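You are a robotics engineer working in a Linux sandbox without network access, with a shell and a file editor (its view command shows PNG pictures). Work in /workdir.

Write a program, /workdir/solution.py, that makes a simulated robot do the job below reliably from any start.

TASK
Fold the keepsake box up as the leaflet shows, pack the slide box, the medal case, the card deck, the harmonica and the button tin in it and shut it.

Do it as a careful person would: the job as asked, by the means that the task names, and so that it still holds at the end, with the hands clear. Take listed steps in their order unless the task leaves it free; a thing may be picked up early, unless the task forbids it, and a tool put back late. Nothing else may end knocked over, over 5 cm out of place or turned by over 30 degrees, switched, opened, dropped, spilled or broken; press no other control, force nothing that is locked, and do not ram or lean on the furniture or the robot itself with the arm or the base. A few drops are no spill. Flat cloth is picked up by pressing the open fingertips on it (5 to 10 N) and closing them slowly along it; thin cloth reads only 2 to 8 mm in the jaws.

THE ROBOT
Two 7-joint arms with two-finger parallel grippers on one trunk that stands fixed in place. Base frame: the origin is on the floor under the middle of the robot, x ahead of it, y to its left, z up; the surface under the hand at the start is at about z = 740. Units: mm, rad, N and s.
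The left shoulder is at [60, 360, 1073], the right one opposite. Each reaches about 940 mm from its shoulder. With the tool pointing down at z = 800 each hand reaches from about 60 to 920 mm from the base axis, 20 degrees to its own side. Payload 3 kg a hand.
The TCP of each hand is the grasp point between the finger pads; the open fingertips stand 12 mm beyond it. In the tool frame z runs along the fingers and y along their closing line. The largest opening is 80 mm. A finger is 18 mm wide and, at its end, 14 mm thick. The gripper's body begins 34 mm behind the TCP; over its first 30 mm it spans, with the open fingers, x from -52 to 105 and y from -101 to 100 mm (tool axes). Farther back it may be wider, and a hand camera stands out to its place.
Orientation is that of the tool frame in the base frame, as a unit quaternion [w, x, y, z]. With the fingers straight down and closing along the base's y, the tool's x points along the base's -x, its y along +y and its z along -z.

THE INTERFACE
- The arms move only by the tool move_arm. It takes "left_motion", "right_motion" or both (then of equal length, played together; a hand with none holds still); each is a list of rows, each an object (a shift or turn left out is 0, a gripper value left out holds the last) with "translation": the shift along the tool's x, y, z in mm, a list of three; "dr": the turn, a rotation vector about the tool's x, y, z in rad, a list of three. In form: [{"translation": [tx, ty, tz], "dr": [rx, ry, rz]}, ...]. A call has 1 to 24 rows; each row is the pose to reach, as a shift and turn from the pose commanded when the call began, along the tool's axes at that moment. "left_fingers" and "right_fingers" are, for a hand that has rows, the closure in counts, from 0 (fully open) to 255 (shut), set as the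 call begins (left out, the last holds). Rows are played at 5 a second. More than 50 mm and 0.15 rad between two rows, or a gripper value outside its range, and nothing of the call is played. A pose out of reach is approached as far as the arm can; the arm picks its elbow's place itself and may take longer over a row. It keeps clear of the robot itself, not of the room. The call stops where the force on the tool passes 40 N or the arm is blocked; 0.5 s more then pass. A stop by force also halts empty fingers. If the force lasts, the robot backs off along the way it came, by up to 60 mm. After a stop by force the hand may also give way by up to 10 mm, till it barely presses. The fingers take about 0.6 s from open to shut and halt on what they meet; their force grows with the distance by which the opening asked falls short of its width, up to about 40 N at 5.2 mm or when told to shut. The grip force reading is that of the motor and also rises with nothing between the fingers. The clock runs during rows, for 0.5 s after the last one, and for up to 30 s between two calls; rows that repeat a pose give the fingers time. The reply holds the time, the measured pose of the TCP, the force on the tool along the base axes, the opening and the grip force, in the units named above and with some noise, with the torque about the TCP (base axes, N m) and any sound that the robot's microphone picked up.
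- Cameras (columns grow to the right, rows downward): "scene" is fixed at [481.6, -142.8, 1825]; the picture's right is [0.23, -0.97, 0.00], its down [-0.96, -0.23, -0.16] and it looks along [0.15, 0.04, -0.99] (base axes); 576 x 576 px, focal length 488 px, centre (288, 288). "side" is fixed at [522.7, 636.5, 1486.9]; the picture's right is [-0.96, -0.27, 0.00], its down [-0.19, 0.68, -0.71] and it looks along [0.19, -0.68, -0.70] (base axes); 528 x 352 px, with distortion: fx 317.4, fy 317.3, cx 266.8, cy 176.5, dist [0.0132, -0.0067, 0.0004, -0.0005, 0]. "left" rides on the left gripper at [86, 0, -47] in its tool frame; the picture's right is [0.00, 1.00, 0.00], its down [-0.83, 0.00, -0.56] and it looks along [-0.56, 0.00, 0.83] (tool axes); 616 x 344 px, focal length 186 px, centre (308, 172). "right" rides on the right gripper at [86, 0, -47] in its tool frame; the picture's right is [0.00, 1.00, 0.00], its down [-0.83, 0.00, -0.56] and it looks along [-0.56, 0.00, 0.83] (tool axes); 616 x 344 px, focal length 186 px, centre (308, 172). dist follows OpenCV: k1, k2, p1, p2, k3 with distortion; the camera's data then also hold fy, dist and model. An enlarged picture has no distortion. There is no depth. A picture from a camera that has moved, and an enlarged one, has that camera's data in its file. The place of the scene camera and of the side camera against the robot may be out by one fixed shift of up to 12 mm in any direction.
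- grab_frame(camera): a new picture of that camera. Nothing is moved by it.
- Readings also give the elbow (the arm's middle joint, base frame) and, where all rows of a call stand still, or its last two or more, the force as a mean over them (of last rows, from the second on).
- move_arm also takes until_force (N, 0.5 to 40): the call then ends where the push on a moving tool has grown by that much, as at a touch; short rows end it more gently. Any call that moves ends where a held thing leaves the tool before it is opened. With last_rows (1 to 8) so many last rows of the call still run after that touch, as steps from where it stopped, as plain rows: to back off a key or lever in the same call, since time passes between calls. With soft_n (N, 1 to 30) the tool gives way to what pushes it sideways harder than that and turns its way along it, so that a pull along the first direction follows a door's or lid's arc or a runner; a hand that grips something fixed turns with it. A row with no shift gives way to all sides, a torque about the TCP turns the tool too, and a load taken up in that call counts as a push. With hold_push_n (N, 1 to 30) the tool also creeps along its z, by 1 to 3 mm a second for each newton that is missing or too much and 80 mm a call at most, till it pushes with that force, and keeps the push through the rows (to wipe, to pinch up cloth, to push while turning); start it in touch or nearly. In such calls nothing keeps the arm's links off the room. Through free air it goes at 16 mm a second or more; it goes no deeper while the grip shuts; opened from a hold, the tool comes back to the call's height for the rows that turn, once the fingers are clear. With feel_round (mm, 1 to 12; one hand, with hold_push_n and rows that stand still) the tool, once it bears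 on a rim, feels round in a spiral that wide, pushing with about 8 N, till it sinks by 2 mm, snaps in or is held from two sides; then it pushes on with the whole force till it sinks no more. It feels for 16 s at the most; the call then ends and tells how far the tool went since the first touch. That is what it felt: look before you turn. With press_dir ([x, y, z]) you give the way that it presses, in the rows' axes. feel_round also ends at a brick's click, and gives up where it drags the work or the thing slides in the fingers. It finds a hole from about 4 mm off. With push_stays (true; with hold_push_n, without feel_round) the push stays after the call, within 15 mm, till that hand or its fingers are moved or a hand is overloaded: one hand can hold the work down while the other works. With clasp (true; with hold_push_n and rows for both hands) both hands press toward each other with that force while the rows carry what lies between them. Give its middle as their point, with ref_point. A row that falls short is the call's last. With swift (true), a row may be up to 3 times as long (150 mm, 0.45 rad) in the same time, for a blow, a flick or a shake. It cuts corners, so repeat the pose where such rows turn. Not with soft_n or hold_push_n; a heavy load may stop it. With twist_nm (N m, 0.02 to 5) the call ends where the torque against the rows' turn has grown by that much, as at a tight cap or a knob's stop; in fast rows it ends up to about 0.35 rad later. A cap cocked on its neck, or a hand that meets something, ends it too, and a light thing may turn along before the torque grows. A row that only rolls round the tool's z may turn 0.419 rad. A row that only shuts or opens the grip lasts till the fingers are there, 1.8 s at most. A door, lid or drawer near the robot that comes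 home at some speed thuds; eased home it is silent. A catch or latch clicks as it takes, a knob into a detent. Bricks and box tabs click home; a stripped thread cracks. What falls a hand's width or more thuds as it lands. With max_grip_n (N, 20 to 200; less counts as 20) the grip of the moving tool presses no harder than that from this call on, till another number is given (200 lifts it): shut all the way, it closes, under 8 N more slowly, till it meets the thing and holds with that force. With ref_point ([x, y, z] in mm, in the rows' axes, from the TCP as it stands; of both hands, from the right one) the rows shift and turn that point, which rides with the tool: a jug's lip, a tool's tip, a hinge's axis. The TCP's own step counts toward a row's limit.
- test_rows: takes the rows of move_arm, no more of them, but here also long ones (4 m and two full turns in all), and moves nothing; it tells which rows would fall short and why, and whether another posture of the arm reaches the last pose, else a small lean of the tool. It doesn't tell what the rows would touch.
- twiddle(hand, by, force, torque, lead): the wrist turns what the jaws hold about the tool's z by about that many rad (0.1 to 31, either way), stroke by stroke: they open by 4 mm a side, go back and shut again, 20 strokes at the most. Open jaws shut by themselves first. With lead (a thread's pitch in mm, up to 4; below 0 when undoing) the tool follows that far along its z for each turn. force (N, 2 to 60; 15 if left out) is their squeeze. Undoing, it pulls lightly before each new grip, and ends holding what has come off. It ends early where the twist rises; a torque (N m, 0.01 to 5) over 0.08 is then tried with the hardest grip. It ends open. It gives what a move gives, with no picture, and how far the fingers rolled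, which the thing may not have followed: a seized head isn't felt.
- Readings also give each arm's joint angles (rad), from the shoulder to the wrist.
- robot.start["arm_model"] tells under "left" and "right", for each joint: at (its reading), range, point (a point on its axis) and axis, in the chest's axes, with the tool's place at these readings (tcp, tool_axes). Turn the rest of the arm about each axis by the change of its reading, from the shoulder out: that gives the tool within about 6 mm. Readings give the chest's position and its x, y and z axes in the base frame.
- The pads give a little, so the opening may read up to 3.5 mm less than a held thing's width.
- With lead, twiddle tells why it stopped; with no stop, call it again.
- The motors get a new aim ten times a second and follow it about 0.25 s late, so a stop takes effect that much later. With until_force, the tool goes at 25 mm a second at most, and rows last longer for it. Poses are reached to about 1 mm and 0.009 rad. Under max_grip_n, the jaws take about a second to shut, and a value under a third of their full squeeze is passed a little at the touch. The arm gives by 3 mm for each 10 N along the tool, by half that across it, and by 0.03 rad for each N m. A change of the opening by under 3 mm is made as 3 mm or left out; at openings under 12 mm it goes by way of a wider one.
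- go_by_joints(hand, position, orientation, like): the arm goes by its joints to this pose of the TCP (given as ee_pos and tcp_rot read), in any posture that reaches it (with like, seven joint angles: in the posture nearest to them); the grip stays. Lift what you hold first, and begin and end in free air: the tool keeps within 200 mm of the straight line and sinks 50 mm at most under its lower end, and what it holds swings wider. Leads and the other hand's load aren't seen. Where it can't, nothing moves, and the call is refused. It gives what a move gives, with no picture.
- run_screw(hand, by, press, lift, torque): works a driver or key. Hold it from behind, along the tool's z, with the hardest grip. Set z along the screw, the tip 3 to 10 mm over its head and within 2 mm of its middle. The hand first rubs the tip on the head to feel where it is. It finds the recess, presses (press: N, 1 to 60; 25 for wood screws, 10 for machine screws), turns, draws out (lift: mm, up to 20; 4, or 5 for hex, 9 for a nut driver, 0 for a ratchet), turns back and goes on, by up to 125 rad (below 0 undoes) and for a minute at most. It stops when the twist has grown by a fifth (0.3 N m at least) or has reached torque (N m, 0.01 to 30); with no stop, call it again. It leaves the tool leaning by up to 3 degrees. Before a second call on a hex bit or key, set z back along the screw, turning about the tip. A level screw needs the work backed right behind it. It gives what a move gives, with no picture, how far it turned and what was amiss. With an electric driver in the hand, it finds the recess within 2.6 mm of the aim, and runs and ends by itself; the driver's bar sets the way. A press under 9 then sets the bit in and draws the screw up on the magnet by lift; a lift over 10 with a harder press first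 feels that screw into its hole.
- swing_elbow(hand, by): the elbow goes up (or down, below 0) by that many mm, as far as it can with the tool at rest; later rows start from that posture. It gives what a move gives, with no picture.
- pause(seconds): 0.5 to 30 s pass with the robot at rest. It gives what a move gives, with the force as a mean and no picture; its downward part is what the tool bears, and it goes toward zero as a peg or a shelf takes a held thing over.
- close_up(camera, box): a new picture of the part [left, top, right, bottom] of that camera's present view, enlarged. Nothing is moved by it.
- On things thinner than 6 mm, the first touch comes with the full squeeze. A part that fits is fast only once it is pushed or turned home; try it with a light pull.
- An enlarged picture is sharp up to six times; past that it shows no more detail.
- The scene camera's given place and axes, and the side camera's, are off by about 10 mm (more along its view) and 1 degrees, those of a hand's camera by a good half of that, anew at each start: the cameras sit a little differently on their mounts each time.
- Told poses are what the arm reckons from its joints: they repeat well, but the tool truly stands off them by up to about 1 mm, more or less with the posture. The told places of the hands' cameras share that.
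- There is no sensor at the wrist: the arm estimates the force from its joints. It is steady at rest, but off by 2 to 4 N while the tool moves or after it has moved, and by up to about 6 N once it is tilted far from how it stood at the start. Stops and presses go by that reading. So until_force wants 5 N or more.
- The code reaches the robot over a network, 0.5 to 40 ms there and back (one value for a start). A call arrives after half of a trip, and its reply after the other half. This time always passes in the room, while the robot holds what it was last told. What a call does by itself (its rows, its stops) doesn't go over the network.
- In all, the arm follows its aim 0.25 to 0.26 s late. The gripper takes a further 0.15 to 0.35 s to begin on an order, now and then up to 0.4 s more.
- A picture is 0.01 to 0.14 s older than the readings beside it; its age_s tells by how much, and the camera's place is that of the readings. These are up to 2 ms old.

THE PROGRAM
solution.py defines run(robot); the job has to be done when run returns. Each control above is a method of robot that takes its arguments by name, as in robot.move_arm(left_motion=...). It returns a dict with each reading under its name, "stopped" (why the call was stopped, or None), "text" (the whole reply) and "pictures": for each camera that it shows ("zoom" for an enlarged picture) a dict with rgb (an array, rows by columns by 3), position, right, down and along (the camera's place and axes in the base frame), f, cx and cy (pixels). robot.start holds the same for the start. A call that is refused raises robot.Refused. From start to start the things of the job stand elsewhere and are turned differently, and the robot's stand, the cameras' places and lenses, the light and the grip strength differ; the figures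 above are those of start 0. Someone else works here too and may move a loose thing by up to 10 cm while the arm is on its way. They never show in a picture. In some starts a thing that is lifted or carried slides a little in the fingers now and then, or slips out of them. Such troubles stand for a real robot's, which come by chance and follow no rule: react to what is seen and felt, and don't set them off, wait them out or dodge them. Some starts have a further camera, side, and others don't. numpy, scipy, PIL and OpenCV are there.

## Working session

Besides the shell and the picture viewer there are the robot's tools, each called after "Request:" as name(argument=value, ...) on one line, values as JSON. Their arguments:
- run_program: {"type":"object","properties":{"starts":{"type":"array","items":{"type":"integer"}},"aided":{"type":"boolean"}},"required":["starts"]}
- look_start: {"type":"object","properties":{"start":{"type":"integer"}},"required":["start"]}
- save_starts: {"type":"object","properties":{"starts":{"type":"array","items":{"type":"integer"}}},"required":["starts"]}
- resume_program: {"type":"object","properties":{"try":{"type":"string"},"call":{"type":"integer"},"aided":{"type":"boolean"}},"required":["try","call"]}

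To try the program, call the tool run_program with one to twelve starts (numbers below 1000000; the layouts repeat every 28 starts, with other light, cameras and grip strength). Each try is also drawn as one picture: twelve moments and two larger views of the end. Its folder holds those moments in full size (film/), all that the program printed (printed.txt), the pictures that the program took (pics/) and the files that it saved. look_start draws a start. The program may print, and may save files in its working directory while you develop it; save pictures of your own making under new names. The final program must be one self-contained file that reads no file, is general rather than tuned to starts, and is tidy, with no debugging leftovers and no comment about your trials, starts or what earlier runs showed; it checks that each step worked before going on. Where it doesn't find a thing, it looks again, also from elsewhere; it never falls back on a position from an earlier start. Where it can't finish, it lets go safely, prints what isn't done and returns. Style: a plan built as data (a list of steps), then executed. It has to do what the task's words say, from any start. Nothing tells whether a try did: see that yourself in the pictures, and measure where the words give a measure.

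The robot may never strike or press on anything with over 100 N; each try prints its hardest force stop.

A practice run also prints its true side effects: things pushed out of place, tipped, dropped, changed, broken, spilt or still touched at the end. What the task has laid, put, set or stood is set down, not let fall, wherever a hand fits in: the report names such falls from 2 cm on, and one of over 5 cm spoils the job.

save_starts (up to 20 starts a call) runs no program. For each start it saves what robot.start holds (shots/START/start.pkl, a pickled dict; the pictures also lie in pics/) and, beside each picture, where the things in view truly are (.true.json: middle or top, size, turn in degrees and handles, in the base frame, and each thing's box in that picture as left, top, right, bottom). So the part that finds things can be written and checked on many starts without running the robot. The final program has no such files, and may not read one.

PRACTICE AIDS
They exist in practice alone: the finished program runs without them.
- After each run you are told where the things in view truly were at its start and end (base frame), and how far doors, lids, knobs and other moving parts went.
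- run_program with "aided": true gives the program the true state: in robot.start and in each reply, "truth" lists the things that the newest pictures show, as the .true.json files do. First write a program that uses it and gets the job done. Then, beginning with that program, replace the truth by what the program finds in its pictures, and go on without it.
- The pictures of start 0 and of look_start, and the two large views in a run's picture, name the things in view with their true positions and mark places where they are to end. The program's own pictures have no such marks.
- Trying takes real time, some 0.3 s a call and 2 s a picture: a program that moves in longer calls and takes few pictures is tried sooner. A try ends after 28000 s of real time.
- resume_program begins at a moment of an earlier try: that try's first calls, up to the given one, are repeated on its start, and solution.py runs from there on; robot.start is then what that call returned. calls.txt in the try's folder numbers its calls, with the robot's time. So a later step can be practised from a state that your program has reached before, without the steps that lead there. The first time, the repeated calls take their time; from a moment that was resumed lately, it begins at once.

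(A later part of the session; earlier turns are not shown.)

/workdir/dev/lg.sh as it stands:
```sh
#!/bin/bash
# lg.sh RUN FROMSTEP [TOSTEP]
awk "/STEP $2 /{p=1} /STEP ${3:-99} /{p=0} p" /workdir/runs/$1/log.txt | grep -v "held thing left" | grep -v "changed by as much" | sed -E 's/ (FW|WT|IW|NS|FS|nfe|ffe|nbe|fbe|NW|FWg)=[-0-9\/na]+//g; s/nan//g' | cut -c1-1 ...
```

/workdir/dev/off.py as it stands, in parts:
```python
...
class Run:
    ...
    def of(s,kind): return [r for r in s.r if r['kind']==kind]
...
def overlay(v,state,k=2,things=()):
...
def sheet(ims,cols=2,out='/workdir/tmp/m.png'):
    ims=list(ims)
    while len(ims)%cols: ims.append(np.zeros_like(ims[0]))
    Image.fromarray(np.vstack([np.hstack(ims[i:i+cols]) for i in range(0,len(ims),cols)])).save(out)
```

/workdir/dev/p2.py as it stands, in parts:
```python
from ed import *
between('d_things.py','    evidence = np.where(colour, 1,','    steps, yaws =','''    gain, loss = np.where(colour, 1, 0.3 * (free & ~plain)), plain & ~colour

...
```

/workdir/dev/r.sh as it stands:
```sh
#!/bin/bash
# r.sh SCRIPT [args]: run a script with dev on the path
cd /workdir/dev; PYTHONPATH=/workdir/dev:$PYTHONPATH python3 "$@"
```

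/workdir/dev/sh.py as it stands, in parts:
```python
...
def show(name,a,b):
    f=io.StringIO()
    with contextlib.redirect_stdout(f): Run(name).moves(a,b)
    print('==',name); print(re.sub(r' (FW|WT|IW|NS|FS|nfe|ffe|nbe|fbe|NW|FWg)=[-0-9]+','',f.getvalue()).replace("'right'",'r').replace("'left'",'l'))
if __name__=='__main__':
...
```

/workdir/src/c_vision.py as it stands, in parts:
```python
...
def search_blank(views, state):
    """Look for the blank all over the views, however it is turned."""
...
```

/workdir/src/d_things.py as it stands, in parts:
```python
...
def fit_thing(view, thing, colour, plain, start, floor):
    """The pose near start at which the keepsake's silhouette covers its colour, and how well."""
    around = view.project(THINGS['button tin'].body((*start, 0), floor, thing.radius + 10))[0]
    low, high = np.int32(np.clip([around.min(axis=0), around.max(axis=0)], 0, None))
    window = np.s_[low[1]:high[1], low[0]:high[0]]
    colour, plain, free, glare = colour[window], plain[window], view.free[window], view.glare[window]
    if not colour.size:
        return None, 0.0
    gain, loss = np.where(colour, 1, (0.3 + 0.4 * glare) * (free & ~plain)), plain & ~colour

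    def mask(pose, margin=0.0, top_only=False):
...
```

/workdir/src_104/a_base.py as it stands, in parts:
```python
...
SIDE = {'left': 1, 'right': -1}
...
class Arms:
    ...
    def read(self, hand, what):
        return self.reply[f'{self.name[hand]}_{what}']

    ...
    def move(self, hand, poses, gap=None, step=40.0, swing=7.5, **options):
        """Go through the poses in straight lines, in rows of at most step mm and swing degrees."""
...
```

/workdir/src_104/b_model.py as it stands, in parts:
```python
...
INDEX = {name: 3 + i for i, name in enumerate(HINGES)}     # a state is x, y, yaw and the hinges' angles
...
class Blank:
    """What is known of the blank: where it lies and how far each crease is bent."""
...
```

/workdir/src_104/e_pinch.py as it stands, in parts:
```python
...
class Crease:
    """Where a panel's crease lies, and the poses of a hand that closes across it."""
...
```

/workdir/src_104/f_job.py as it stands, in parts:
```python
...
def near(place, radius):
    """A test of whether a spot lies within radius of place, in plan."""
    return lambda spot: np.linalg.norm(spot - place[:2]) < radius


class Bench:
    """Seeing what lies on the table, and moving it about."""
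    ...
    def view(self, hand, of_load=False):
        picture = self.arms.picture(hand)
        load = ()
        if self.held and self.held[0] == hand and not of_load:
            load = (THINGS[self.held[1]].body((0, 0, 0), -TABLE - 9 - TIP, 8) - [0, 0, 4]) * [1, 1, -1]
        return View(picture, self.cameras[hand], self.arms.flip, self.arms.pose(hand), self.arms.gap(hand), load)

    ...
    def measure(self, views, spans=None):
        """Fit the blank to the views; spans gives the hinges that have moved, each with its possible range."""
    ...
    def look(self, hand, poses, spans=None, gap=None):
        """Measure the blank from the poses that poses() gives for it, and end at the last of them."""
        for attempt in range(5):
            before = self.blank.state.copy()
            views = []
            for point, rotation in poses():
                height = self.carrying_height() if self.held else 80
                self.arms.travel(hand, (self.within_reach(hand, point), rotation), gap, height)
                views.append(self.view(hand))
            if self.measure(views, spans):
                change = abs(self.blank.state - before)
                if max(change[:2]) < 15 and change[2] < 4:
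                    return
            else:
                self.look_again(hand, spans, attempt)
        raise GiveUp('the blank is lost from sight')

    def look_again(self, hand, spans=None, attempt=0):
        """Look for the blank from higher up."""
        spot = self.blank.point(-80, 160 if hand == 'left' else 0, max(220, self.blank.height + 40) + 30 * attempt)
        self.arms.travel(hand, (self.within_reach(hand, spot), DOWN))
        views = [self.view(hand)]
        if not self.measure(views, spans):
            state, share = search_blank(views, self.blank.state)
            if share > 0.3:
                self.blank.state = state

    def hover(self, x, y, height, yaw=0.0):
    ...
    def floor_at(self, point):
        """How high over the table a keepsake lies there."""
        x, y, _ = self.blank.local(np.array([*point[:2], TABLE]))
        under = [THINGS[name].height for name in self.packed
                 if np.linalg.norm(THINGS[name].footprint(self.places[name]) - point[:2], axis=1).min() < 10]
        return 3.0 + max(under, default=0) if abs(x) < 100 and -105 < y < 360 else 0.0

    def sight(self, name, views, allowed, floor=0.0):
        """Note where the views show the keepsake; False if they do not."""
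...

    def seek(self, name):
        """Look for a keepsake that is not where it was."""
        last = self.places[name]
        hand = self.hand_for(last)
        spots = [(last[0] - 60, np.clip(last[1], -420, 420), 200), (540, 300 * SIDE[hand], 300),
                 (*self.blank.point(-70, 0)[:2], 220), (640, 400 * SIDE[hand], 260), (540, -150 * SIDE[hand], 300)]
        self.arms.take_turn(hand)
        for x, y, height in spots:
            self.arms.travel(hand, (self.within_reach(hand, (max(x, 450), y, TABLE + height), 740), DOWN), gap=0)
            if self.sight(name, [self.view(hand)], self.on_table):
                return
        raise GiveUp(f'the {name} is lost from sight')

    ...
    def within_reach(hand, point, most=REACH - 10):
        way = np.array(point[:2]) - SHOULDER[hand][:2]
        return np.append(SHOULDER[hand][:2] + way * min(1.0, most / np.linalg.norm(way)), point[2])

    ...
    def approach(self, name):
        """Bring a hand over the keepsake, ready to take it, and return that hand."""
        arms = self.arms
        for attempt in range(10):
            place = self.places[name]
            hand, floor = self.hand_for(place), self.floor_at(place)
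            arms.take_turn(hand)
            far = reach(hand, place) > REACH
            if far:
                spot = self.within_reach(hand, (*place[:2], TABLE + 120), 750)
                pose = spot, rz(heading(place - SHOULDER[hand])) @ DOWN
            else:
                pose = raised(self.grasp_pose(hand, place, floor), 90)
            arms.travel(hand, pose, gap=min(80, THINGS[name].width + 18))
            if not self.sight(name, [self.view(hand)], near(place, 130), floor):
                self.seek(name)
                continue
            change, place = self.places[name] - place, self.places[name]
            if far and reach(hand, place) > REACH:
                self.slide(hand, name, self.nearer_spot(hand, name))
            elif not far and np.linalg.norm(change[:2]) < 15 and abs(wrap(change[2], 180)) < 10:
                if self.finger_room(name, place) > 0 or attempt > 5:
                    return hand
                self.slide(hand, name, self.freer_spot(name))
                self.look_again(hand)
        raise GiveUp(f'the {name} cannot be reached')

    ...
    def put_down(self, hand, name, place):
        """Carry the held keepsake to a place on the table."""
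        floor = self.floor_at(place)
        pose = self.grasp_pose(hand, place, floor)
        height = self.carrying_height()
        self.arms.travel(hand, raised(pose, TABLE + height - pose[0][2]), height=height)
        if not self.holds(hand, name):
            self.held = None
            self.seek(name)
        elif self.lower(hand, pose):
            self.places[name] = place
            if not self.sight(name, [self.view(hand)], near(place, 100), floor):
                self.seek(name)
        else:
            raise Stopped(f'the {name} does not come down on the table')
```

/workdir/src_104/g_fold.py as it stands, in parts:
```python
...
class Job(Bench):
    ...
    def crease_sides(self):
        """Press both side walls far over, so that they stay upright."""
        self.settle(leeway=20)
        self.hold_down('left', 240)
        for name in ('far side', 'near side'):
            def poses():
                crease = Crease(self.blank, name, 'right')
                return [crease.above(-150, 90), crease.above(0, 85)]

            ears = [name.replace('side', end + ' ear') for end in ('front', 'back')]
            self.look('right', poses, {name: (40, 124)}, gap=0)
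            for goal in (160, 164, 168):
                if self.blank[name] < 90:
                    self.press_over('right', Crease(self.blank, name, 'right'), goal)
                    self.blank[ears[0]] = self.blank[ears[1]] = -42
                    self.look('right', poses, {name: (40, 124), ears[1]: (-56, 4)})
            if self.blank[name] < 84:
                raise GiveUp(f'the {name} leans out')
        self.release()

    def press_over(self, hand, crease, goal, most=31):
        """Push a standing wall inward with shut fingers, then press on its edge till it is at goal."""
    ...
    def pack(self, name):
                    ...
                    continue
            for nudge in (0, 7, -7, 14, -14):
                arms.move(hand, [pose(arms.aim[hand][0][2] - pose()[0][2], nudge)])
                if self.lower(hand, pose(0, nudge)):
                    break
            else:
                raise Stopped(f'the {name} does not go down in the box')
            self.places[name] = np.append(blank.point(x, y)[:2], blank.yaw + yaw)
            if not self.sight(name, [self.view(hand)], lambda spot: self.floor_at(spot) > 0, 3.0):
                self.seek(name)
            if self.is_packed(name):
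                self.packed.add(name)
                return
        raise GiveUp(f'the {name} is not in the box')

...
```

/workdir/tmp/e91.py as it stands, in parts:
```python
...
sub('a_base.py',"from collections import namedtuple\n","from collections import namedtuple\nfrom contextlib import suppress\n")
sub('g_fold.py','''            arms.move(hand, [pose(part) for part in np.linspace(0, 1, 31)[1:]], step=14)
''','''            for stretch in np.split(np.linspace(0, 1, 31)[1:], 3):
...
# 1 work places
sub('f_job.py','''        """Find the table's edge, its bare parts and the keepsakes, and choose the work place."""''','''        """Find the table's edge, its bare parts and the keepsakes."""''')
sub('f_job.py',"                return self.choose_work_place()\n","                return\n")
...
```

View /workdir/tmp/m.png

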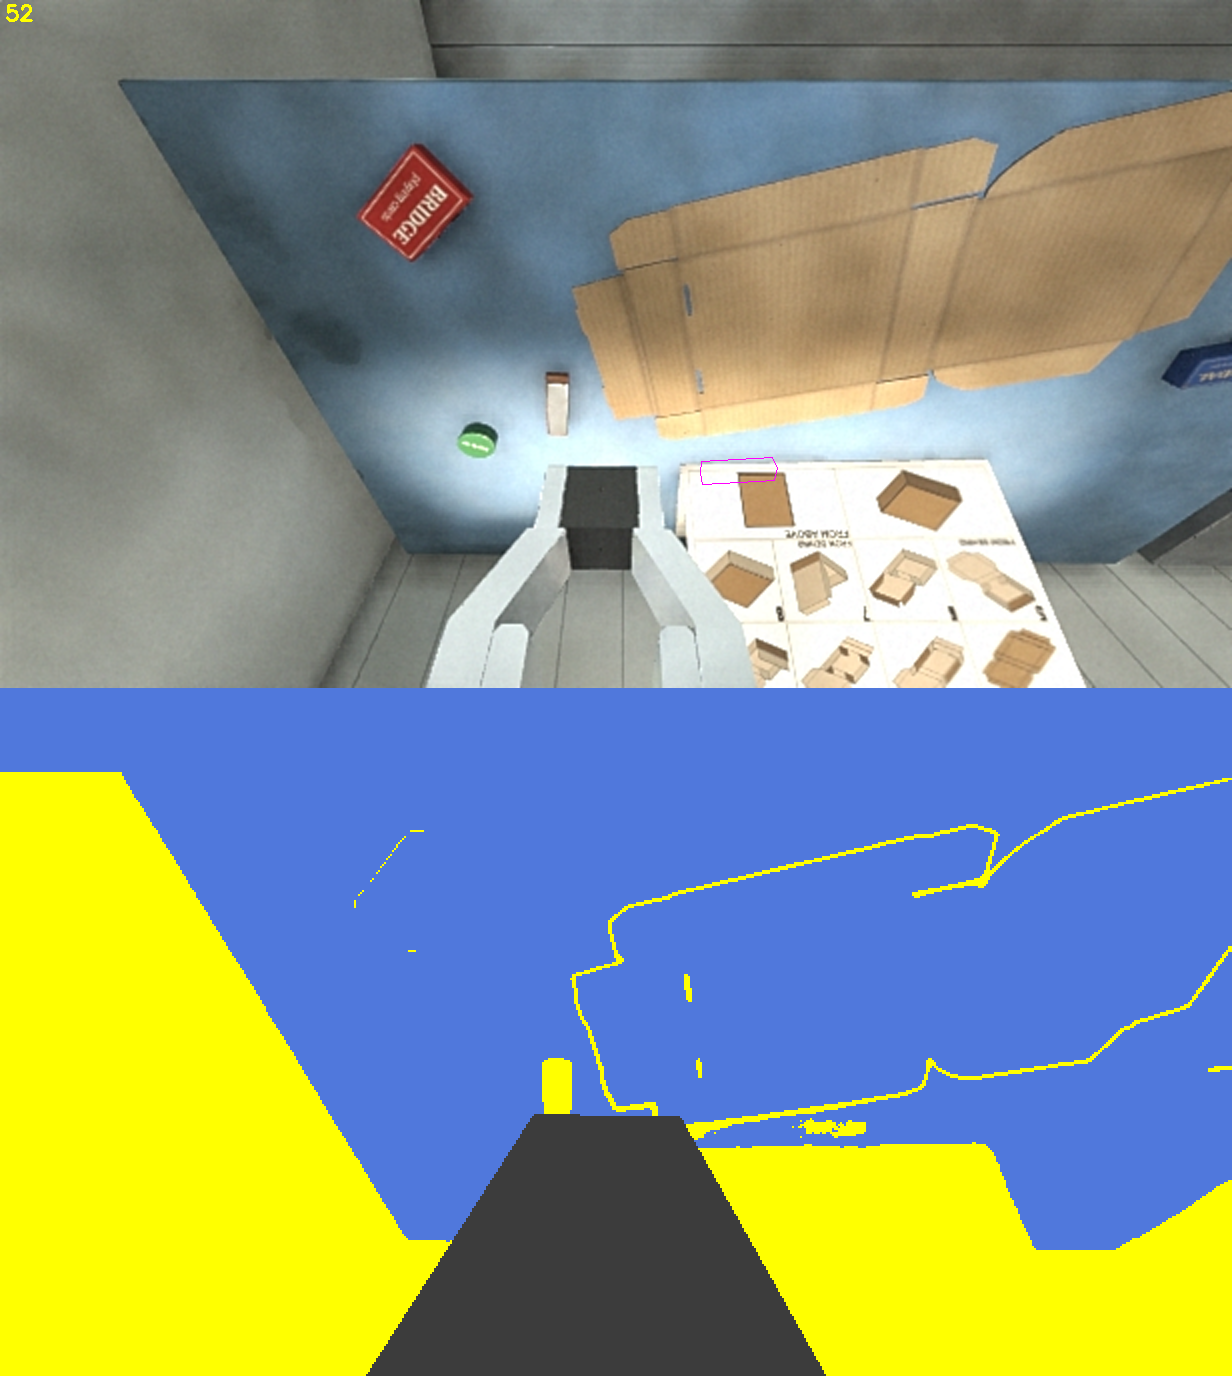

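```bash
cd /workdir; python3 - <<'EOF'
def sub(p,old,new):
    s=open('src/'+p).read(); assert s.count(old)==1,(p,old,s.count(old)); open('src/'+p,'w').write(s.replace(old,new))
sub('d_things.py','floor, thing.radius + 10))[0]','floor, thing.radius + 35))[0]')
sub('f_job.py','''    def seek(self, name):
''','''    def sight_below(self, hand, name, allowed, floor):
        """Sight a keepsake that the hand is over; since glare may hide it from there, also from round about."""
        position, rotation = self.arms.aim[hand]
        for shift in ((0, 0, 0), (0, -120 * SIDE[hand], 10), (-70, -60 * SIDE[hand], 60)):
            if any(shift):
                self.arms.move(hand, [(self.within_reach(hand, position + shift), rotation)])
            if self.sight(name, [self.view(hand)], allowed, floor):
                self.arms.move(hand, [(position, rotation)] * any(shift))
                return True
        return False

    def seek(self, name):
''')
sub('f_job.py','if not self.sight(name, [self.view(hand)], near(place, 130), floor):','if not self.sight_below(hand, name, near(place, 130), floor):')
sub('f_job.py','if not self.sight(name, [self.view(hand)], near(place, 100), floor):','if not self.sight_below(hand, name, near(place, 100), floor):')
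sub('g_fold.py','if not self.sight(name, [self.view(hand)], lambda spot: self.floor_at(spot) > 0, 3.0):','if not self.sight_below(hand, name, lambda spot: self.floor_at(spot) > 0, 3.0):')
EOF
cd dev; python3 resight3.py c '097_*' '100_*' '102_*' '103_*' '105_*'
```

```text
slide box   wide=0 n=198 ok=197 weak=7 wrong=0 []
slide box   wide=1 n=128 ok=74 weak=2 wrong=0 []
medal case  wide=0 n=160 ok=160 weak=0 wrong=0 []
medal case  wide=1 n=124 ok=97 weak=4 wrong=0 []
card deck   wide=0 n=136 ok=136 weak=0 wrong=0 []
card deck   wide=1 n=123 ok=68 weak=5 wrong=0 []
harmonica   wide=0 n=145 ok=144 weak=0 wrong=10 [('100_start56', 1147, 0.81, [-5.0, 4.0, -1.0]), ('100_start58', 1171, 0.86, [-7.0, 1.0, 2.0]), ('100_start63', 1216, 0.88, [6.0, -3.0, 0.0]), ('100_start63', 1238, 0.91, [6.0, -2.0, -0.0])]
harmonica   wide=1 n=138 ok=103 weak=9 wrong=0 []
button tin  wide=0 n=144 ok=144 weak=2 wrong=0 []
button tin  wide=1 n=121 ok=99 weak=5 wrong=0 []
near failures [('100_start63', 1258, 'harmonica', 0.09), ('102_start93', 1140, 'slide box', -0.17)]
```

```bash
cd /workdir; python3 - <<'EOF'
def sub(p,old,new):
    s=open('src/'+p).read(); assert s.count(old)==1,(p,old,s.count(old)); open('src/'+p,'w').write(s.replace(old,new))
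sub('f_job.py','''        position, rotation = self.arms.aim[hand]
        for shift in ((0, 0, 0), (0, -120 * SIDE[hand], 10), (-70, -60 * SIDE[hand], 60)):
            if any(shift):
                self.arms.move(hand, [(self.within_reach(hand, position + shift), rotation)])
            if self.sight(name, [self.view(hand)], allowed, floor):
                self.arms.move(hand, [(position, rotation)] * any(shift))
                return True
''','''        if self.sight(name, [self.view(hand)], allowed, floor):
            return True
        position, rotation = self.arms.aim[hand]
        for shift in ((0, -120 * SIDE[hand], 10), (-70, -60 * SIDE[hand], 60)):
            self.arms.move(hand, [(self.within_reach(hand, position + shift), rotation)])
            if self.sight(name, [self.view(hand)], allowed, floor):
                self.arms.move(hand, [(position, rotation)])
                return True
''')
sub('f_job.py','''        for attempt in range(5):
            before = self.blank.state.copy()
            views = []
''','''        from_above = []
        for attempt in range(5):
            before = self.blank.state.copy()
            views = from_above.copy()
''')
sub('f_job.py','''            else:
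                self.look_again(hand, spans, attempt)
''','''            else:
                from_above = self.look_again(hand, spans, attempt)
''')
sub('f_job.py','''        """Look for the blank from higher up."""''','''        """Look for the blank from higher up; returns that view, in a list, if the blank fits it."""''')
sub('f_job.py','''        if not self.measure(views, spans):
            state, share = search_blank(views, self.blank.state)
            if share > 0.3:
                self.blank.state = state
''','''        if self.measure(views, spans):
            return views
        state, share = search_blank(views, self.blank.state)
        if share > 0.3:
            self.blank.state = state
        return []
''')
EOF
cd dev; cat > /workdir/tmp/a.py <<'EOF'
from off import *
import collections
D=collections.defaultdict(list)
for p in ('097_*','100_*','102_*','103_*'):
  for d in sorted(glob.glob('/workdir/runs/'+p)):
    rec=[]
    with open(d+'/rec.pkl','rb') as f:
        while True:
            try: rec.append(pickle.load(f))
            except EOFError: break
    title=''
    for r in rec:
        if r['kind']=='step': title=r['title']
        if r['kind']=='measure': D[title].append((max(r['shares']),os.path.basename(d),r['n']))
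for t,v in D.items():
    v.sort(); print(f'{t[:40]:40s} n={len(v):4d} med {v[len(v)//2][0]:.2f} <0.7: {sum(x[0]<0.7 for x in v)}',[x for x in v[:3] if x[0]<0.7])
EOF
./r.sh /workdir/tmp/a.py; grep -h tuned ../runs/{097,100,102,103,105}_*/log.txt | sed 's/.*mount \[//; s/\].*//' | python3 -c "
import sys,numpy as np
a=np.array([[float(x) for x in l.split(',')] for l in sys.stdin]); print(len(a),a.min(0),a.max(0),a.std(0).round(1))"
```

```text
raise the near side wall                 n= 214 med 0.96 <0.7: 17 [(0.61, '103_start113', 122), (0.61, '103_start113', 159), (0.61, '103_start113', 184)]
draw the blank into reach                n=  96 med 1.00 <0.7: 0 []
raise the far side wall                  n= 225 med 0.97 <0.7: 16 [(0.64, '100_start59', 294), (0.65, '102_start68', 309), (0.66, '102_start60', 243)]
crease the side walls upright            n= 263 med 0.95 <0.7: 2 [(0.65, '103_start113', 361), (0.66, '103_start113', 375)]
fold the back ears in                    n= 240 med 0.95 <0.7: 0 []
fold the front ears in                   n= 240 med 0.93 <0.7: 0 []
shift the blank till the wings lie on th n=  50 med 0.94 <0.7: 0 []
crease the inner wall                    n= 240 med 0.94 <0.7: 0 []
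raise the front wall                     n= 144 med 0.91 <0.7: 0 []
roll the inner wall into its slots       n=  50 med 0.94 <0.7: 0 []
raise the far wing                       n= 318 med 0.87 <0.7: 1 [(0.67, '097_start32', 758)]
raise the near wing                      n= 245 med 0.89 <0.7: 0 []
raise the flap                           n= 176 med 0.96 <0.7: 0 []
draw the box into reach                  n=  48 med 0.89 <0.7: 0 []
pack the medal case                      n=  50 med 0.94 <0.7: 0 []
pack the harmonica                       n=  54 med 0.94 <0.7: 0 []
pack the slide box                       n=  61 med 0.94 <0.7: 4 [(0.11, '102_start67', 1145), (0.16, '102_start89', 1128), (0.41, '102_start89', 1124)]
pack the card deck                       n=  48 med 0.94 <0.7: 0 []
pack the button tin                      n=  46 med 0.95 <0.7: 0 []
crease the back wall                     n= 200 med 0.98 <0.7: 0 []
draw the box along                       n=  90 med 0.91 <0.7: 0 []
raise the back wall and the lid          n=  93 med 0.96 <0.7: 0 []
bring the lid down and tuck its flap in  n=  52 med 0.94 <0.7: 0 []
press the lid shut                       n=  45 med 0.95 <0.7: 0 []
fold the back wall up and open it again  n= 144 med 0.98 <0.7: 0 []
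make room                                n=   2 med 0.99 <0.7: 0 []
120 [-10.25  -9.08 -17.84  -0.98  -0.97  -1.16] [ 7.88  9.04 11.56  0.76  1.23  0.9 ] [3.4 3.6 6.8 0.3 0.4 0.4]
```

```bash
cd /workdir/dev; cat > /workdir/tmp/a.py <<'EOF'
from off import *
import off
from multiprocessing import Pool
def one(name):
    r=Run(name); steps=[(s['n'],s['number']) for s in r.of('step')]; out=[]
    for s in r.of('measure'):
        b=Bench.__new__(Bench); b.blank=Blank(); b.blank.state=s['prior'].copy()
        try: views=[r.view(n) for n in s['views']]
        except KeyError: continue
        sh=[]
        f=off.fine_fit
        def g(*a,**k):
            x=f(*a,**k); sh.append(x[1]); return x
        off.fine_fit=g
        ok=b.measure(views,s['spans']); off.fine_fit=f
        out.append((max(k for n,k in steps if n<s['n']),s['n'],max(s['shares']),round(max(sh),2),abs(b.blank.state-s['state']).max().round(1)))
    return name,out
for name,out in Pool(2).map(one,['103_start113','100_start59','102_start68','102_start60','097_start32','105_start14']):
    print(name,'min old',min(o[2] for o in out),'min new',sorted((o[3],o[0],o[1]) for o in out)[:3],'changed',[(o[0],o[1],float(o[4])) for o in out if o[4]>2])
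EOF
./r.sh /workdir/tmp/a.py
```

```text
103_start113 min old 0.61 min new [(0.65, 8, 361), (0.65, 8, 375), (0.77, 9, 387)] changed [(7, 263, 2.4)]
100_start59 min old 0.64 min new [(0.74, 13, 644), (0.8, 23, 1193), (0.83, 15, 686)] changed []
102_start68 min old 0.65 min new [(0.73, 15, 799), (0.73, 15, 825), (0.74, 12, 596)] changed [(7, 247, 11.5), (7, 284, 9.4)]
102_start60 min old 0.62 min new [(0.71, 15, 787), (0.72, 15, 665), (0.75, 15, 696)] changed []
097_start32 min old 0.67 min new [(0.7, 15, 758), (0.73, 15, 732), (0.77, 15, 666)] changed []
105_start14 min old 0.59 min new [(0.92, 6, 185), (0.93, 6, 205), (0.93, 6, 215)] changed [(6, 185, 20.3)]
```

```bash
cd /workdir/dev; cat > /workdir/tmp/a.py <<'EOF'
from off import *
ims=[]
for name,n in (('103_start113',361),('102_start68',247),('097_start32',758)):
    r=Run(name); s=[s for s in r.of('measure') if s['n']==n][0]
    b=Bench.__new__(Bench); b.blank=Blank(); b.blank.state=s['prior'].copy()
    views=[r.view(k) for k in s['views']]; b.measure(views,s['spans'])
    i=[INDEX[h] for h in s['spans']]
    print(name,n,list(s['spans']),'old',s['state'][i],'new',b.blank.state[i],'true',s['true'][i])
    ims+=[overlay(v,b.blank.state) for v in views]
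sheet([cv2.resize(i,None,fx=.6,fy=.6,interpolation=cv2.INTER_AREA) for i in ims])
EOF
./r.sh /workdir/tmp/a.py
```

```text
Traceback (most recent call last):
  File "/workdir/tmp/a.py", line 7, in <module>
    i=[INDEX[h] for h in s['spans']]
                         ~^^^^^^^^^
TypeError: 'NoneType' object is not iterable
```

View /workdir/tmp/m.png

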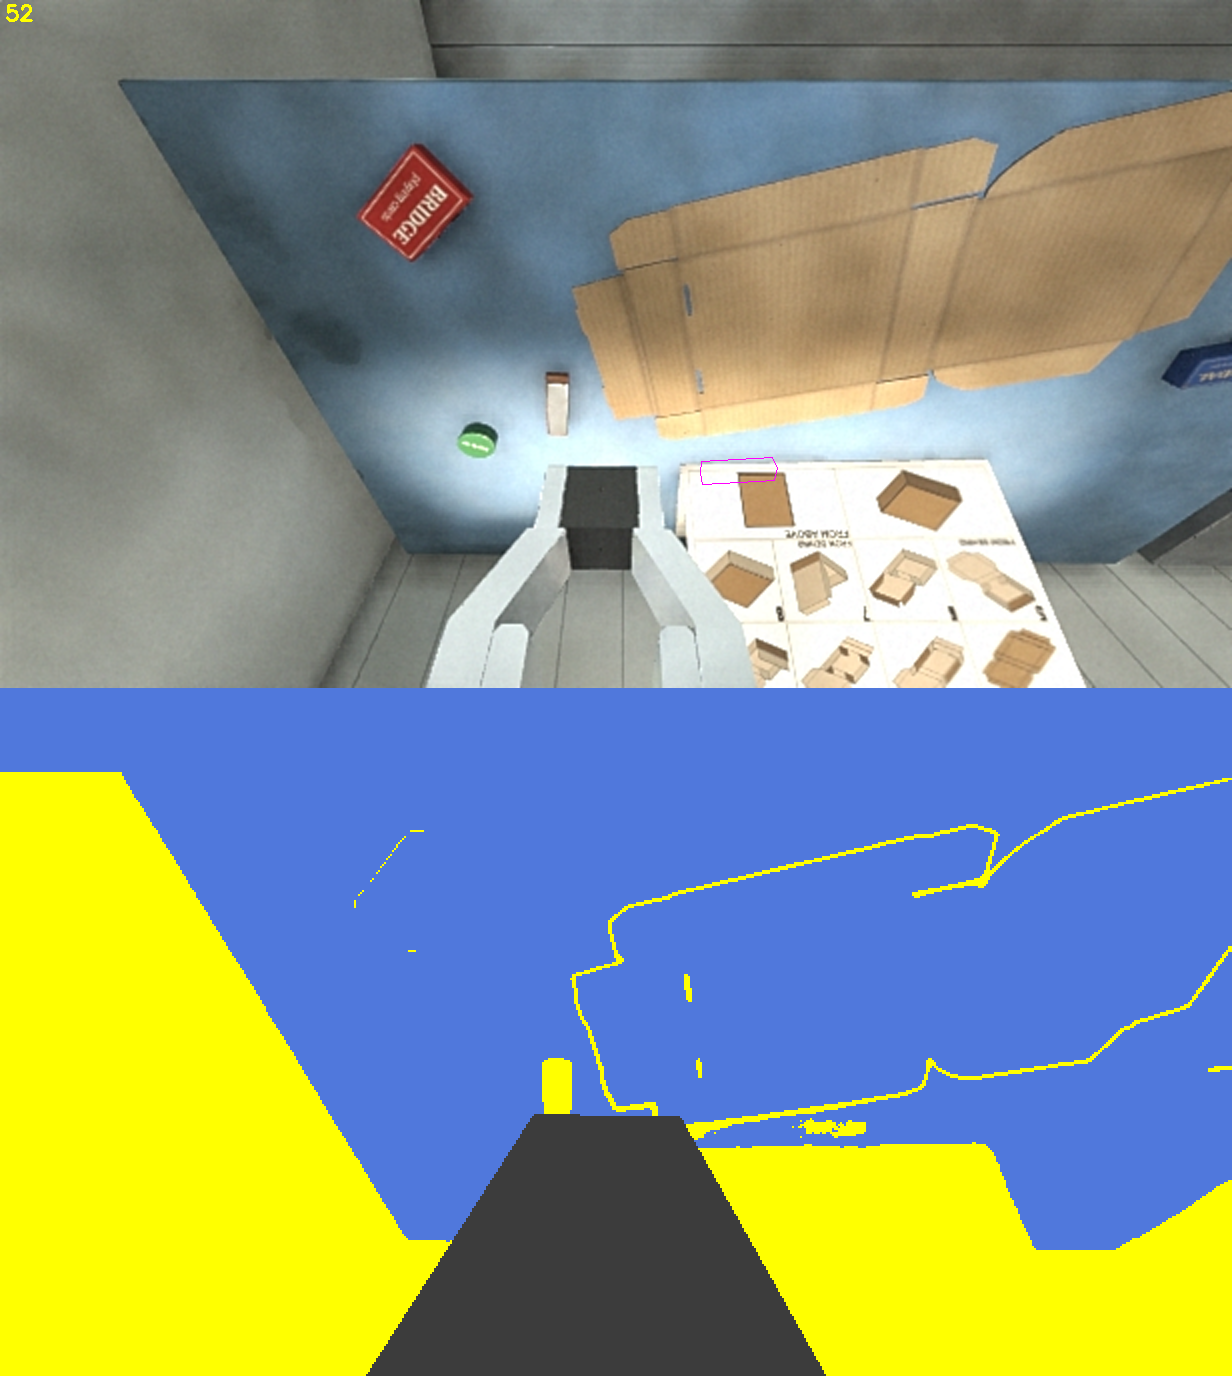

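```bash
cd /workdir/dev; sed -i "s/for h in s\['spans'\]\]/for h in s['spans'] or {}]/; s/list(s\['spans'\])/s['spans']/" /workdir/tmp/a.py; ./r.sh /workdir/tmp/a.py
```

```text
103_start113 361 None old [] new [] true []
102_start68 247 {'far side': (-4, 124)} old [2.8] new [2.8] true [2.8]
097_start32 758 {'far wing': (-4, 124)} old [96.3] new [96.3] true [97.]
```

View /workdir/tmp/m.png

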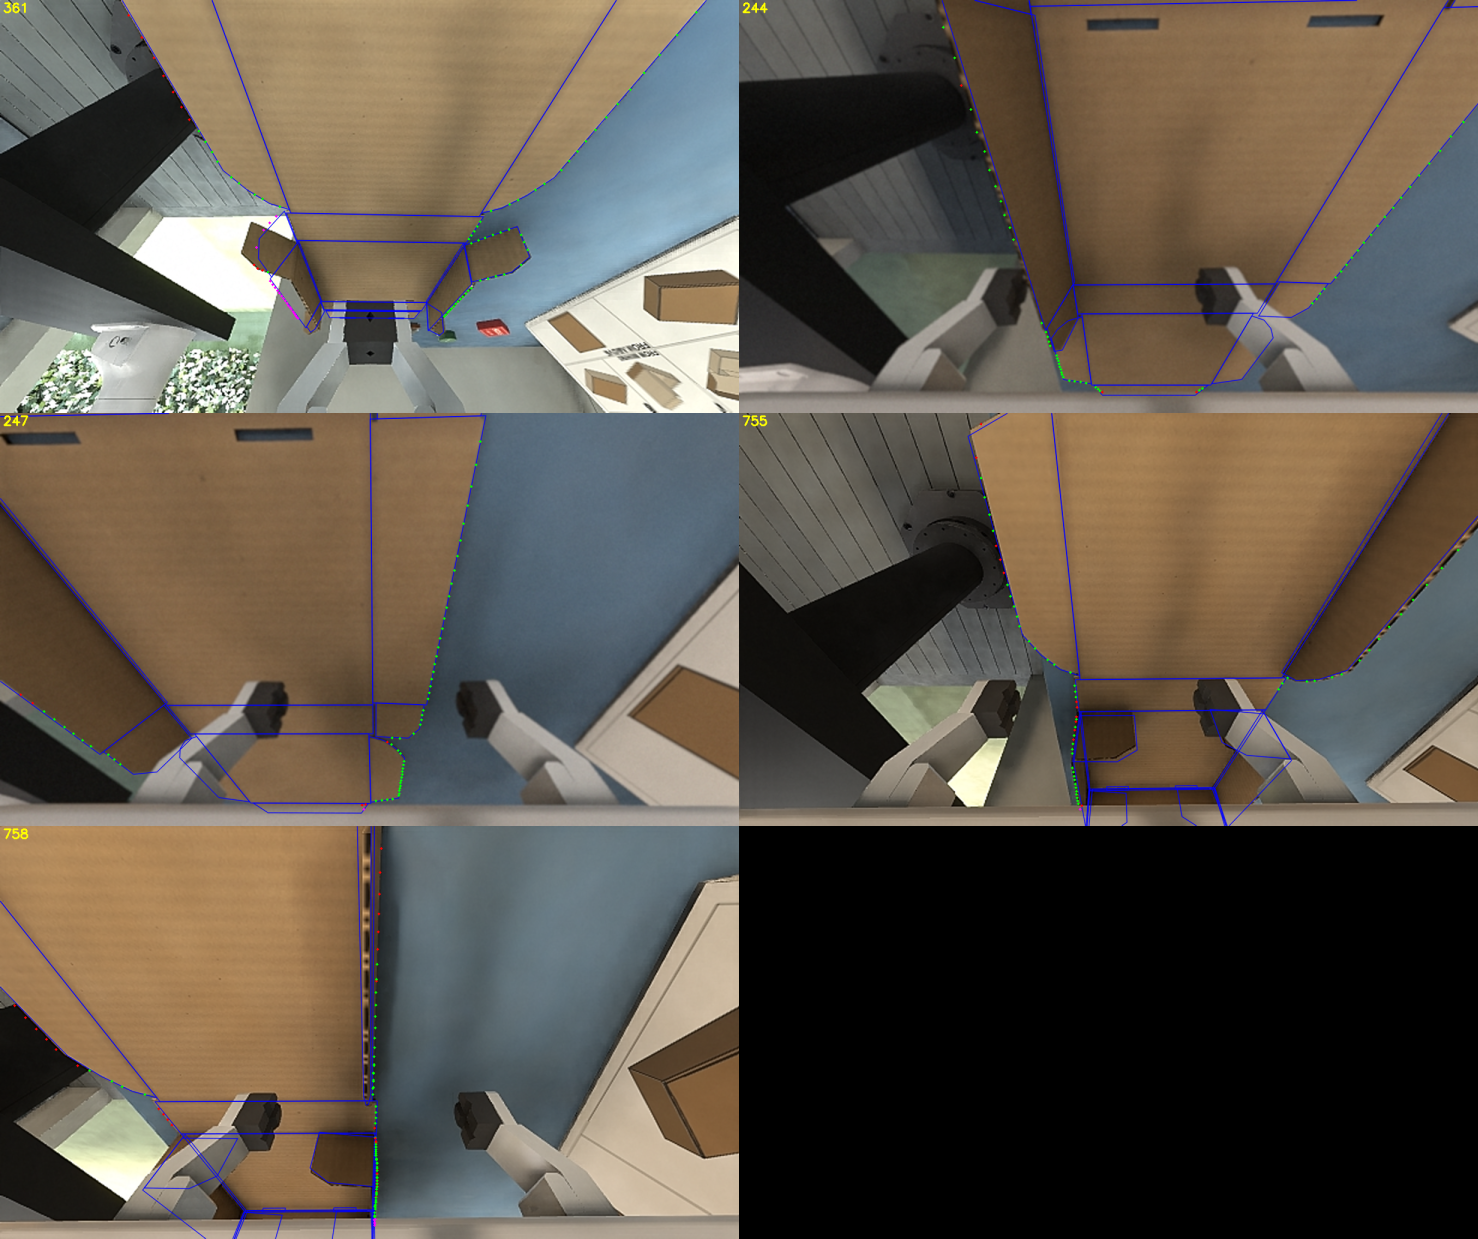

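```bash
cd /workdir/dev; grep -E "^#(2[3-9][0-9]|3[0-9][0-9]) " ../runs/103_start113/log.txt | grep -E "measure|STEP|STOP" | cut -c1-190; cat > /workdir/tmp/a.py <<'EOF'
from off import *
for name,n in (('102_start68',247),('102_start68',284)):
    r=Run(name); s=[s for s in r.of('measure') if s['n']==n][0]
    b=Bench.__new__(Bench); b.blank=Blank(); b.blank.state=s['prior'].copy()
    views=[r.view(k) for k in s['views']]; b.measure(views,s['spans'])
    for k,x in (('prior',s['prior']),('old',s['state']),('new',b.blank.state),('true',s['true'])): print(k,x)
EOF
./r.sh /workdir/tmp/a.py
```

```text
#263 350s   measure ok [0.63, 0.63, 0.66, 0.68] 0.5s at 621 -32 -0.7 err -1.6 -1.8 0.3 | NS=68/66 FS=27/27
#290 381s   measure ok [0.66, 0.48, 0.6, 0.65] 0.4s at 615 -30 -0.8 err -1.9 -0.1 0.2 | NS=68/66 FS=70/70
#290 381s STEP 8 crease the side walls upright (real 536)
#295 390s   measure ok [0.94] 0.0s at 617 -31 -0.8 err -0.2 -0.7 0.2 | NS=69/66 FS=71/70
#307 405s   measure ok [0.98] 0.1s at 615 -31 -0.8 err -2.2 -1.0 0.2 | NS=68/nan FS=69/70
#332 439s   measure ok [0.9, 0.84] 0.1s at 615 -33 -1.0 err -1.1 -1.9 -0.0 | NS=68/nan FS=97/96 ffe=-42/-42 fbe=-40/-42
#338 444s   measure ok [0.93] 0.1s at 616 -32 -0.9 err -0.4 -0.9 0.1 | NS=66/66 FS=97/nan ffe=-42/nan fbe=-42/-42
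#353 467s   STOP move_arm stopped in row 11 (left hand): the force on the tool passed its limit at 45 N (the readings are | T 624 -36 -2 NS=105 nfe=-39 nbe=-39 fbe=-42
#361 480s   measure ok [0.65, 0.65, 0.65] 0.2s at 626 -37 -2.8 err -1.2 -0.9 0.2 | NS=67/95 nbe=0/-39 FS=96/95 ffe=-42/nan fbe=-41/-42
#375 494s   measure ok [0.66, 0.66, 0.65] 0.4s at 625 -37 -2.6 err -0.9 -0.9 0.4 | NS=66/nan nbe=0/-39 FS=96/95 ffe=-42/-41 fbe=-40/-42
#381 499s   measure ok [0.9] 0.0s at 626 -36 -2.6 err -0.2 0.3 0.4 | NS=95/95 nfe=0/-39 nbe=0/-39 FS=97/nan ffe=-42/nan fbe=-42/-42
#382 500s STEP 9 fold the back ears in (real 755)
#387 507s   measure ok [0.77, 0.77, 0.77] 0.1s at 625 -35 -2.6 err -0.6 0.5 0.4 | NS=95/95 nfe=0/-39 FS=97/95 ffe=-41/-41 fbe=-42/nan
#397 520s   measure ok [0.94, 0.91, 0.9] 0.1s at 627 -35 -2.4 err 0.5 -0.5 0.6 | NS=95/nan nfe=0/-39 FS=97/95 ffe=-40/-41 fbe=-42/-42
prior [598.7 -33.3  -0.8   0.    0.    0.    0.    0.    0.   70.6   0.    0.    0.   -0.1   0.    0.    0. ]
old [594.6 -43.8  -1.2   0.    0.    0.    0.    0.    0.   69.9   0.    0.    0.    2.8   0.    0.    0. ]
new [594.9 -32.3  -1.2   0.    0.    0.    0.    0.    0.   70.    0.    0.    0.    2.8   0.    0.    0. ]
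true [594.  -31.   -1.    0.   -0.   -0.   -0.    nan   nan  68.9   0.    nan   nan   2.8   0.2   0.1   nan]
prior [594.6 -43.8  -1.2   0.    0.    0.    0.    0.    0.   69.9   0.    0.    0.    2.8   0.    0.    0. ]
old [590.9 -47.8  -1.4   0.    0.    0.    0.    0.    0.   69.8   0.    0.    0.   26.6   0.    0.    0. ]
new [591.1 -38.4  -1.4   0.    0.    0.    0.    0.    0.   69.9   0.    0.    0.   26.6   0.    0.    0. ]
true [591.  -32.   -1.    0.1  -0.   -0.    0.    nan   nan  68.9   0.    nan   nan  26.9   0.2   0.1   nan]
```

```bash
cd /workdir; python3 - <<'EOF'
def sub(p,old,new):
    s=open('src/'+p).read(); assert s.count(old)==1,(p,old,s.count(old)); open('src/'+p,'w').write(s.replace(old,new))
sub('g_fold.py','''                    self.press_over('right', Crease(self.blank, name, 'right'), goal)
                    self.blank[ears[0]] = self.blank[ears[1]] = -42
''','''                    crease = Crease(self.blank, name, 'right')
                    self.blank[name], self.blank[ears[0]], self.blank[ears[1]] = 90, -42, -42
                    self.press_over('right', crease, goal)
''')
EOF
cd dev; cat > /workdir/tmp/a.py <<'EOF'
from off import *
import re
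for d in sorted(glob.glob('/workdir/runs/103_*')):
    rec=[]
    with open(d+'/rec.pkl','rb') as f:
        while True:
            try: rec.append(pickle.load(f))
            except EOFError: break
    title=''; out={}
    for r in rec:
        if r['kind']=='step': title=r['title']
        if r['kind']=='move' and ('back wall' in title):
            g=lambda k:(lambda m:int(m.group(1)) if m else 0)(re.search(r'\b'+k+r'=(-?\d+)',r['truth']))
            out.setdefault(title[:12],[]).append((g('BW'),g('LID'),'tilt' in r['truth']))
    print(os.path.basename(d),{k:(max(v),max(x[1] for x in v)) for k,v in out.items()})
EOF
./r.sh /workdir/tmp/a.py
```

```text
103_start113 {'crease the b': ((57, 0, False), 9), 'fold the bac': ((20, -1, False), 9), 'raise the ba': ((89, 8, False), 8)}
103_start114 {'crease the b': ((56, 0, False), 9), 'fold the bac': ((19, -1, False), 9), 'raise the ba': ((89, 6, False), 8)}
103_start115 {'crease the b': ((56, 0, False), 10), 'fold the bac': ((19, -1, False), 9), 'raise the ba': ((89, 7, False), 11)}
103_start116 {'crease the b': ((56, 0, False), 9), 'fold the bac': ((20, -1, False), 9), 'raise the ba': ((88, 8, True), 8)}
103_start118 {'crease the b': ((56, 0, False), 10), 'fold the bac': ((19, -1, False), 9), 'raise the ba': ((88, 8, True), 9)}
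103_start120 {'crease the b': ((56, 0, False), 9), 'fold the bac': ((20, -1, False), 9), 'raise the ba': ((89, 6, False), 8)}
103_start124 {'crease the b': ((56, 0, False), 10), 'fold the bac': ((20, -1, False), 9), 'raise the ba': ((89, 6, False), 10)}
103_start125 {'crease the b': ((56, 0, False), 10), 'fold the bac': ((20, -1, False), 9), 'raise the ba': ((90, 9, True), 9)}
103_start67 {'crease the b': ((57, 0, False), 9), 'fold the bac': ((20, -1, False), 9), 'raise the ba': ((89, 7, False), 8)}
103_start87 {'crease the b': ((56, 0, False), 9), 'fold the bac': ((20, -1, False), 9), 'raise the ba': ((89, 6, False), 9)}
103_start89 {'crease the b': ((56, 0, False), 9), 'fold the bac': ((20, -1, False), 9), 'raise the ba': ((89, 6, False), 8)}
103_start93 {'crease the b': ((56, 0, False), 9), 'fold the bac': ((19, -1, False), 9), 'raise the ba': ((89, 8, False), 8)}
```

```bash
cd /workdir/dev; ./lg.sh 103_start114 19 21; python3 - <<'EOF'
from off import *
r=Run('103_start114')
st={s['number']:s['n'] for s in r.of('step')}
import re
for m in r.of('move'):
    if st[20]<=m['n']<=st[21]:
        print(m['n'],m['hand'][0],np.array(m['pos'])-[0,0,740],np.array(m['F']),f"g{m['gap']:.1f}",re.sub(r' (FW|WT|IW|NS|FS|nfe|ffe|nbe|fbe|NW|FWg)=[-0-9]+','',m['truth']))
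EOF
```

```text
#1076 1405s STEP 19 crease the back wall (real 2340)
#1079 1409s   measure ok [1.0, 0.63] 0.2s at 602 -43 -1.2 err -0.3 -2.1 -0.2 | BW=-1/-0 LID=1/0 FL=55/57
#1083 1415s   measure ok [0.93] 0.0s at 600 -41 -1.2 err -2.2 -0.1 -0.2 | BW=-1/ LID=1/ FL=55/
#1095 1428s   measure ok [0.89] 0.1s at 601 -43 -1.1 err -1.1 -1.6 -0.1 | BW=-1/ FL=55/
#1127 1476s   measure ok [1.0, 0.67] 0.2s at 598 -44 -1.4 err -1.4 -1.4 -0.4 | BW=15/19 LID=3/-1 FL=54/54
#1127 1476s STEP 20 fold the back wall up and open it again (real 2473)
#1130 1478s   measure ok [0.99, 0.49] 0.2s at 598 -45 -1.4 err -1.1 -2.2 -0.4 | BW=15/19 LID=4/-1 FL=53/54
#1134 1484s   measure ok [0.86, 0.87, 0.87] 0.2s at 598 -43 -1.2 err -0.7 0.3 -0.2 | BW=15/ LID=4/ FL=53/
#1143 1495s   measure ok [0.98] 0.1s at 597 -44 -1.5 err -1.3 -1.5 -0.5 | BW=15/ LID=3/ FL=54/54
#1174 1549s   measure ok [0.99, 0.58] 0.2s at 597 -45 -1.7 err -0.7 -2.9 0.3 | BW=1/4 LID=0/-2 FL=53/57
1128 l [403.3 220.7 272.8] [-0.9  0.1  1.1] g50.0 T 599 -43 -1 BW=19 LID=-1 FL=54
1131 l [349.8 410.5 230.3] [ 2.  -1.1  0.4] g50.0 T 599 -43 -1 LID=-1 FL=54
1132 r [ 596.8 -126.9  143.4] [ 1.2 -0.4  0.5] g0.0 T 599 -43 -1
1135 r [ 631.4 -145.4  142.7] [-0.1 -0.1  2.5] g0.0 T 599 -43 -1
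1136 r [ 631.3 -145.1   75.2] [ 0.8 -0.9  2.3] g0.0 T 599 -43 -1
1137 r [ 630.1 -145.1   71.5] [0.2 0.  3.3] g0.0 T 598 -43 -1
1138 r [ 629.9 -145.    70.7] [ 1.7  1.1 10. ] g0.0 T 598 -43 -1
1139 r [ 630.  -145.    70.4] [-0.6 -0.6 12.4] g0.0 T 598 -43 -1
1140 r [ 629.9 -145.    70.2] [ 0.9  1.3 14.1] g0.0 T 598 -43 -1
1141 l [535.  287.3 208.7] [-2.1 -0.9  0.8] g50.0 T 598 -43 -1 FL=54
1144 l [576.  307.  109.1] [-0.6  0.3  0.1] g59.9 T 598 -43 -1 LID=-1 FL=54
1145 l [576.  306.6 108.4] [-0.4 -2.9  2.1] g3.0 T 598 -42 -1 LID=-1 FL=68
1146 l [575.8 298.  139.2] [-2.1 -0.5 -1.3] g3.0 T 598 -41 -1 tilt2 FL=65
1147 l [575.2 281.9 167.8] [-2.1 -1.4 -1.5] g3.0 T 598 -41 -1 tilt3 FL=62
1148 l [574.6 261.  194.8] [-1.1  2.  -0.8] g3.0 T 598 -41 -1 tilt2 LID=3 FL=57
1149 l [574.2 233.9 220.3] [-3.   1.   0.1] g3.0 T 598 -41 -1 tilt2 LID=5 FL=51
1150 l [573.5 204.4 242.4] [-0.4  2.7  0.5] g3.0 T 598 -41 -1 tilt2 LID=7 FL=46
1151 l [572.8 172.1 259.9] [-0.3  1.6  0.9] g3.0 T 599 -41 -1 tilt2 LID=8 FL=40
1152 l [572.1 137.6 273.8] [-0.2  3.1  0.4] g3.0 T 599 -41 -1 tilt2 LID=9 FL=36
1153 l [571.1 101.  282.6] [ 0.6  1.4 -0.2] g3.0 T 598 -41 -1 tilt2 LID=9 FL=31
1154 l [570.   63.6 286.4] [-1.3  1.2 -0.2] g3.0 T 598 -41 -1 tilt2 LID=9 FL=26
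1155 l [569.2  26.4 284.8] [-1.5  1.9  2. ] g3.0 T 598 -41 -1 tilt2 LID=9 FL=20
1157 l [570.2  69.4 283.7] [-2.8  1.6 -0.2] g3.0 T 598 -41 -1 tilt2 LID=7 FL=29
1158 l [571.5 111.5 277. ] [-3.  -0.3 -0.1] g3.0 T 598 -41 -1 tilt1 LID=6 FL=37
1159 l [572.7 152.4 263.9] [-0.9 -2.4  0.8] g3.0 T 599 -41 -1 tilt1 LID=4 FL=45
1160 l [573.5 189.9 244.9] [-0.5 -0.8  1.5] g3.0 T 598 -41 -1 tilt1 LID=3 FL=53
1161 l [574.9 224.9 219.1] [-0.9  0.8  0.8] g3.0 T 599 -41 -1 tilt1 LID=2 FL=61
1162 l [575.2 254.5 188.6] [ 1.2 -2.6 -0.5] g3.0 T 598 -41 -1 tilt1 LID=1 FL=69
1163 l [575.2 278.7 153.6] [-1.  -2.1  1.2] g3.0 T 598 -42 -1 FL=77
1164 l [576.3 297.2 115.1] [-0.8 -1.1  0.2] g3.0 T 598 -41 -1 LID=-1 FL=84
1165 l [576.  308.5  74.9] [-1.5 -0.4  2.4] g3.0 T 598 -42 -1 LID=-1 FL=92
1166 l [576.3 313.7  32.9] [ 0.9 -1.8  1. ] g3.0 T 598 -42 -1 LID=-1 FL=101
1168 l [576.4 313.7  33.3] [-1.2 -0.3  2.5] g63.6 T 598 -42 -1 LID=-2 FL=57
1169 l [575.9 296.6 101.1] [-0.6  1.   2.2] g63.6 T 598 -42 -1 LID=-2 FL=57
1170 r [ 628.8 -145.5  175.4] [0.2 0.5 2.3] g0.0 T 598 -42 -2 LID=-2 FL=57
1171 r [ 350.  -409.8  229.7] [ 0.4  0.2 -0.2] g0.0 T 598 -42 -2 BW=4 LID=-2 FL=57
1172 l [404.5 221.1 271.3] [-1.3 -1.3  0.8] g50.0 T 598 -42 -2 BW=4 LID=-2 FL=57
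```

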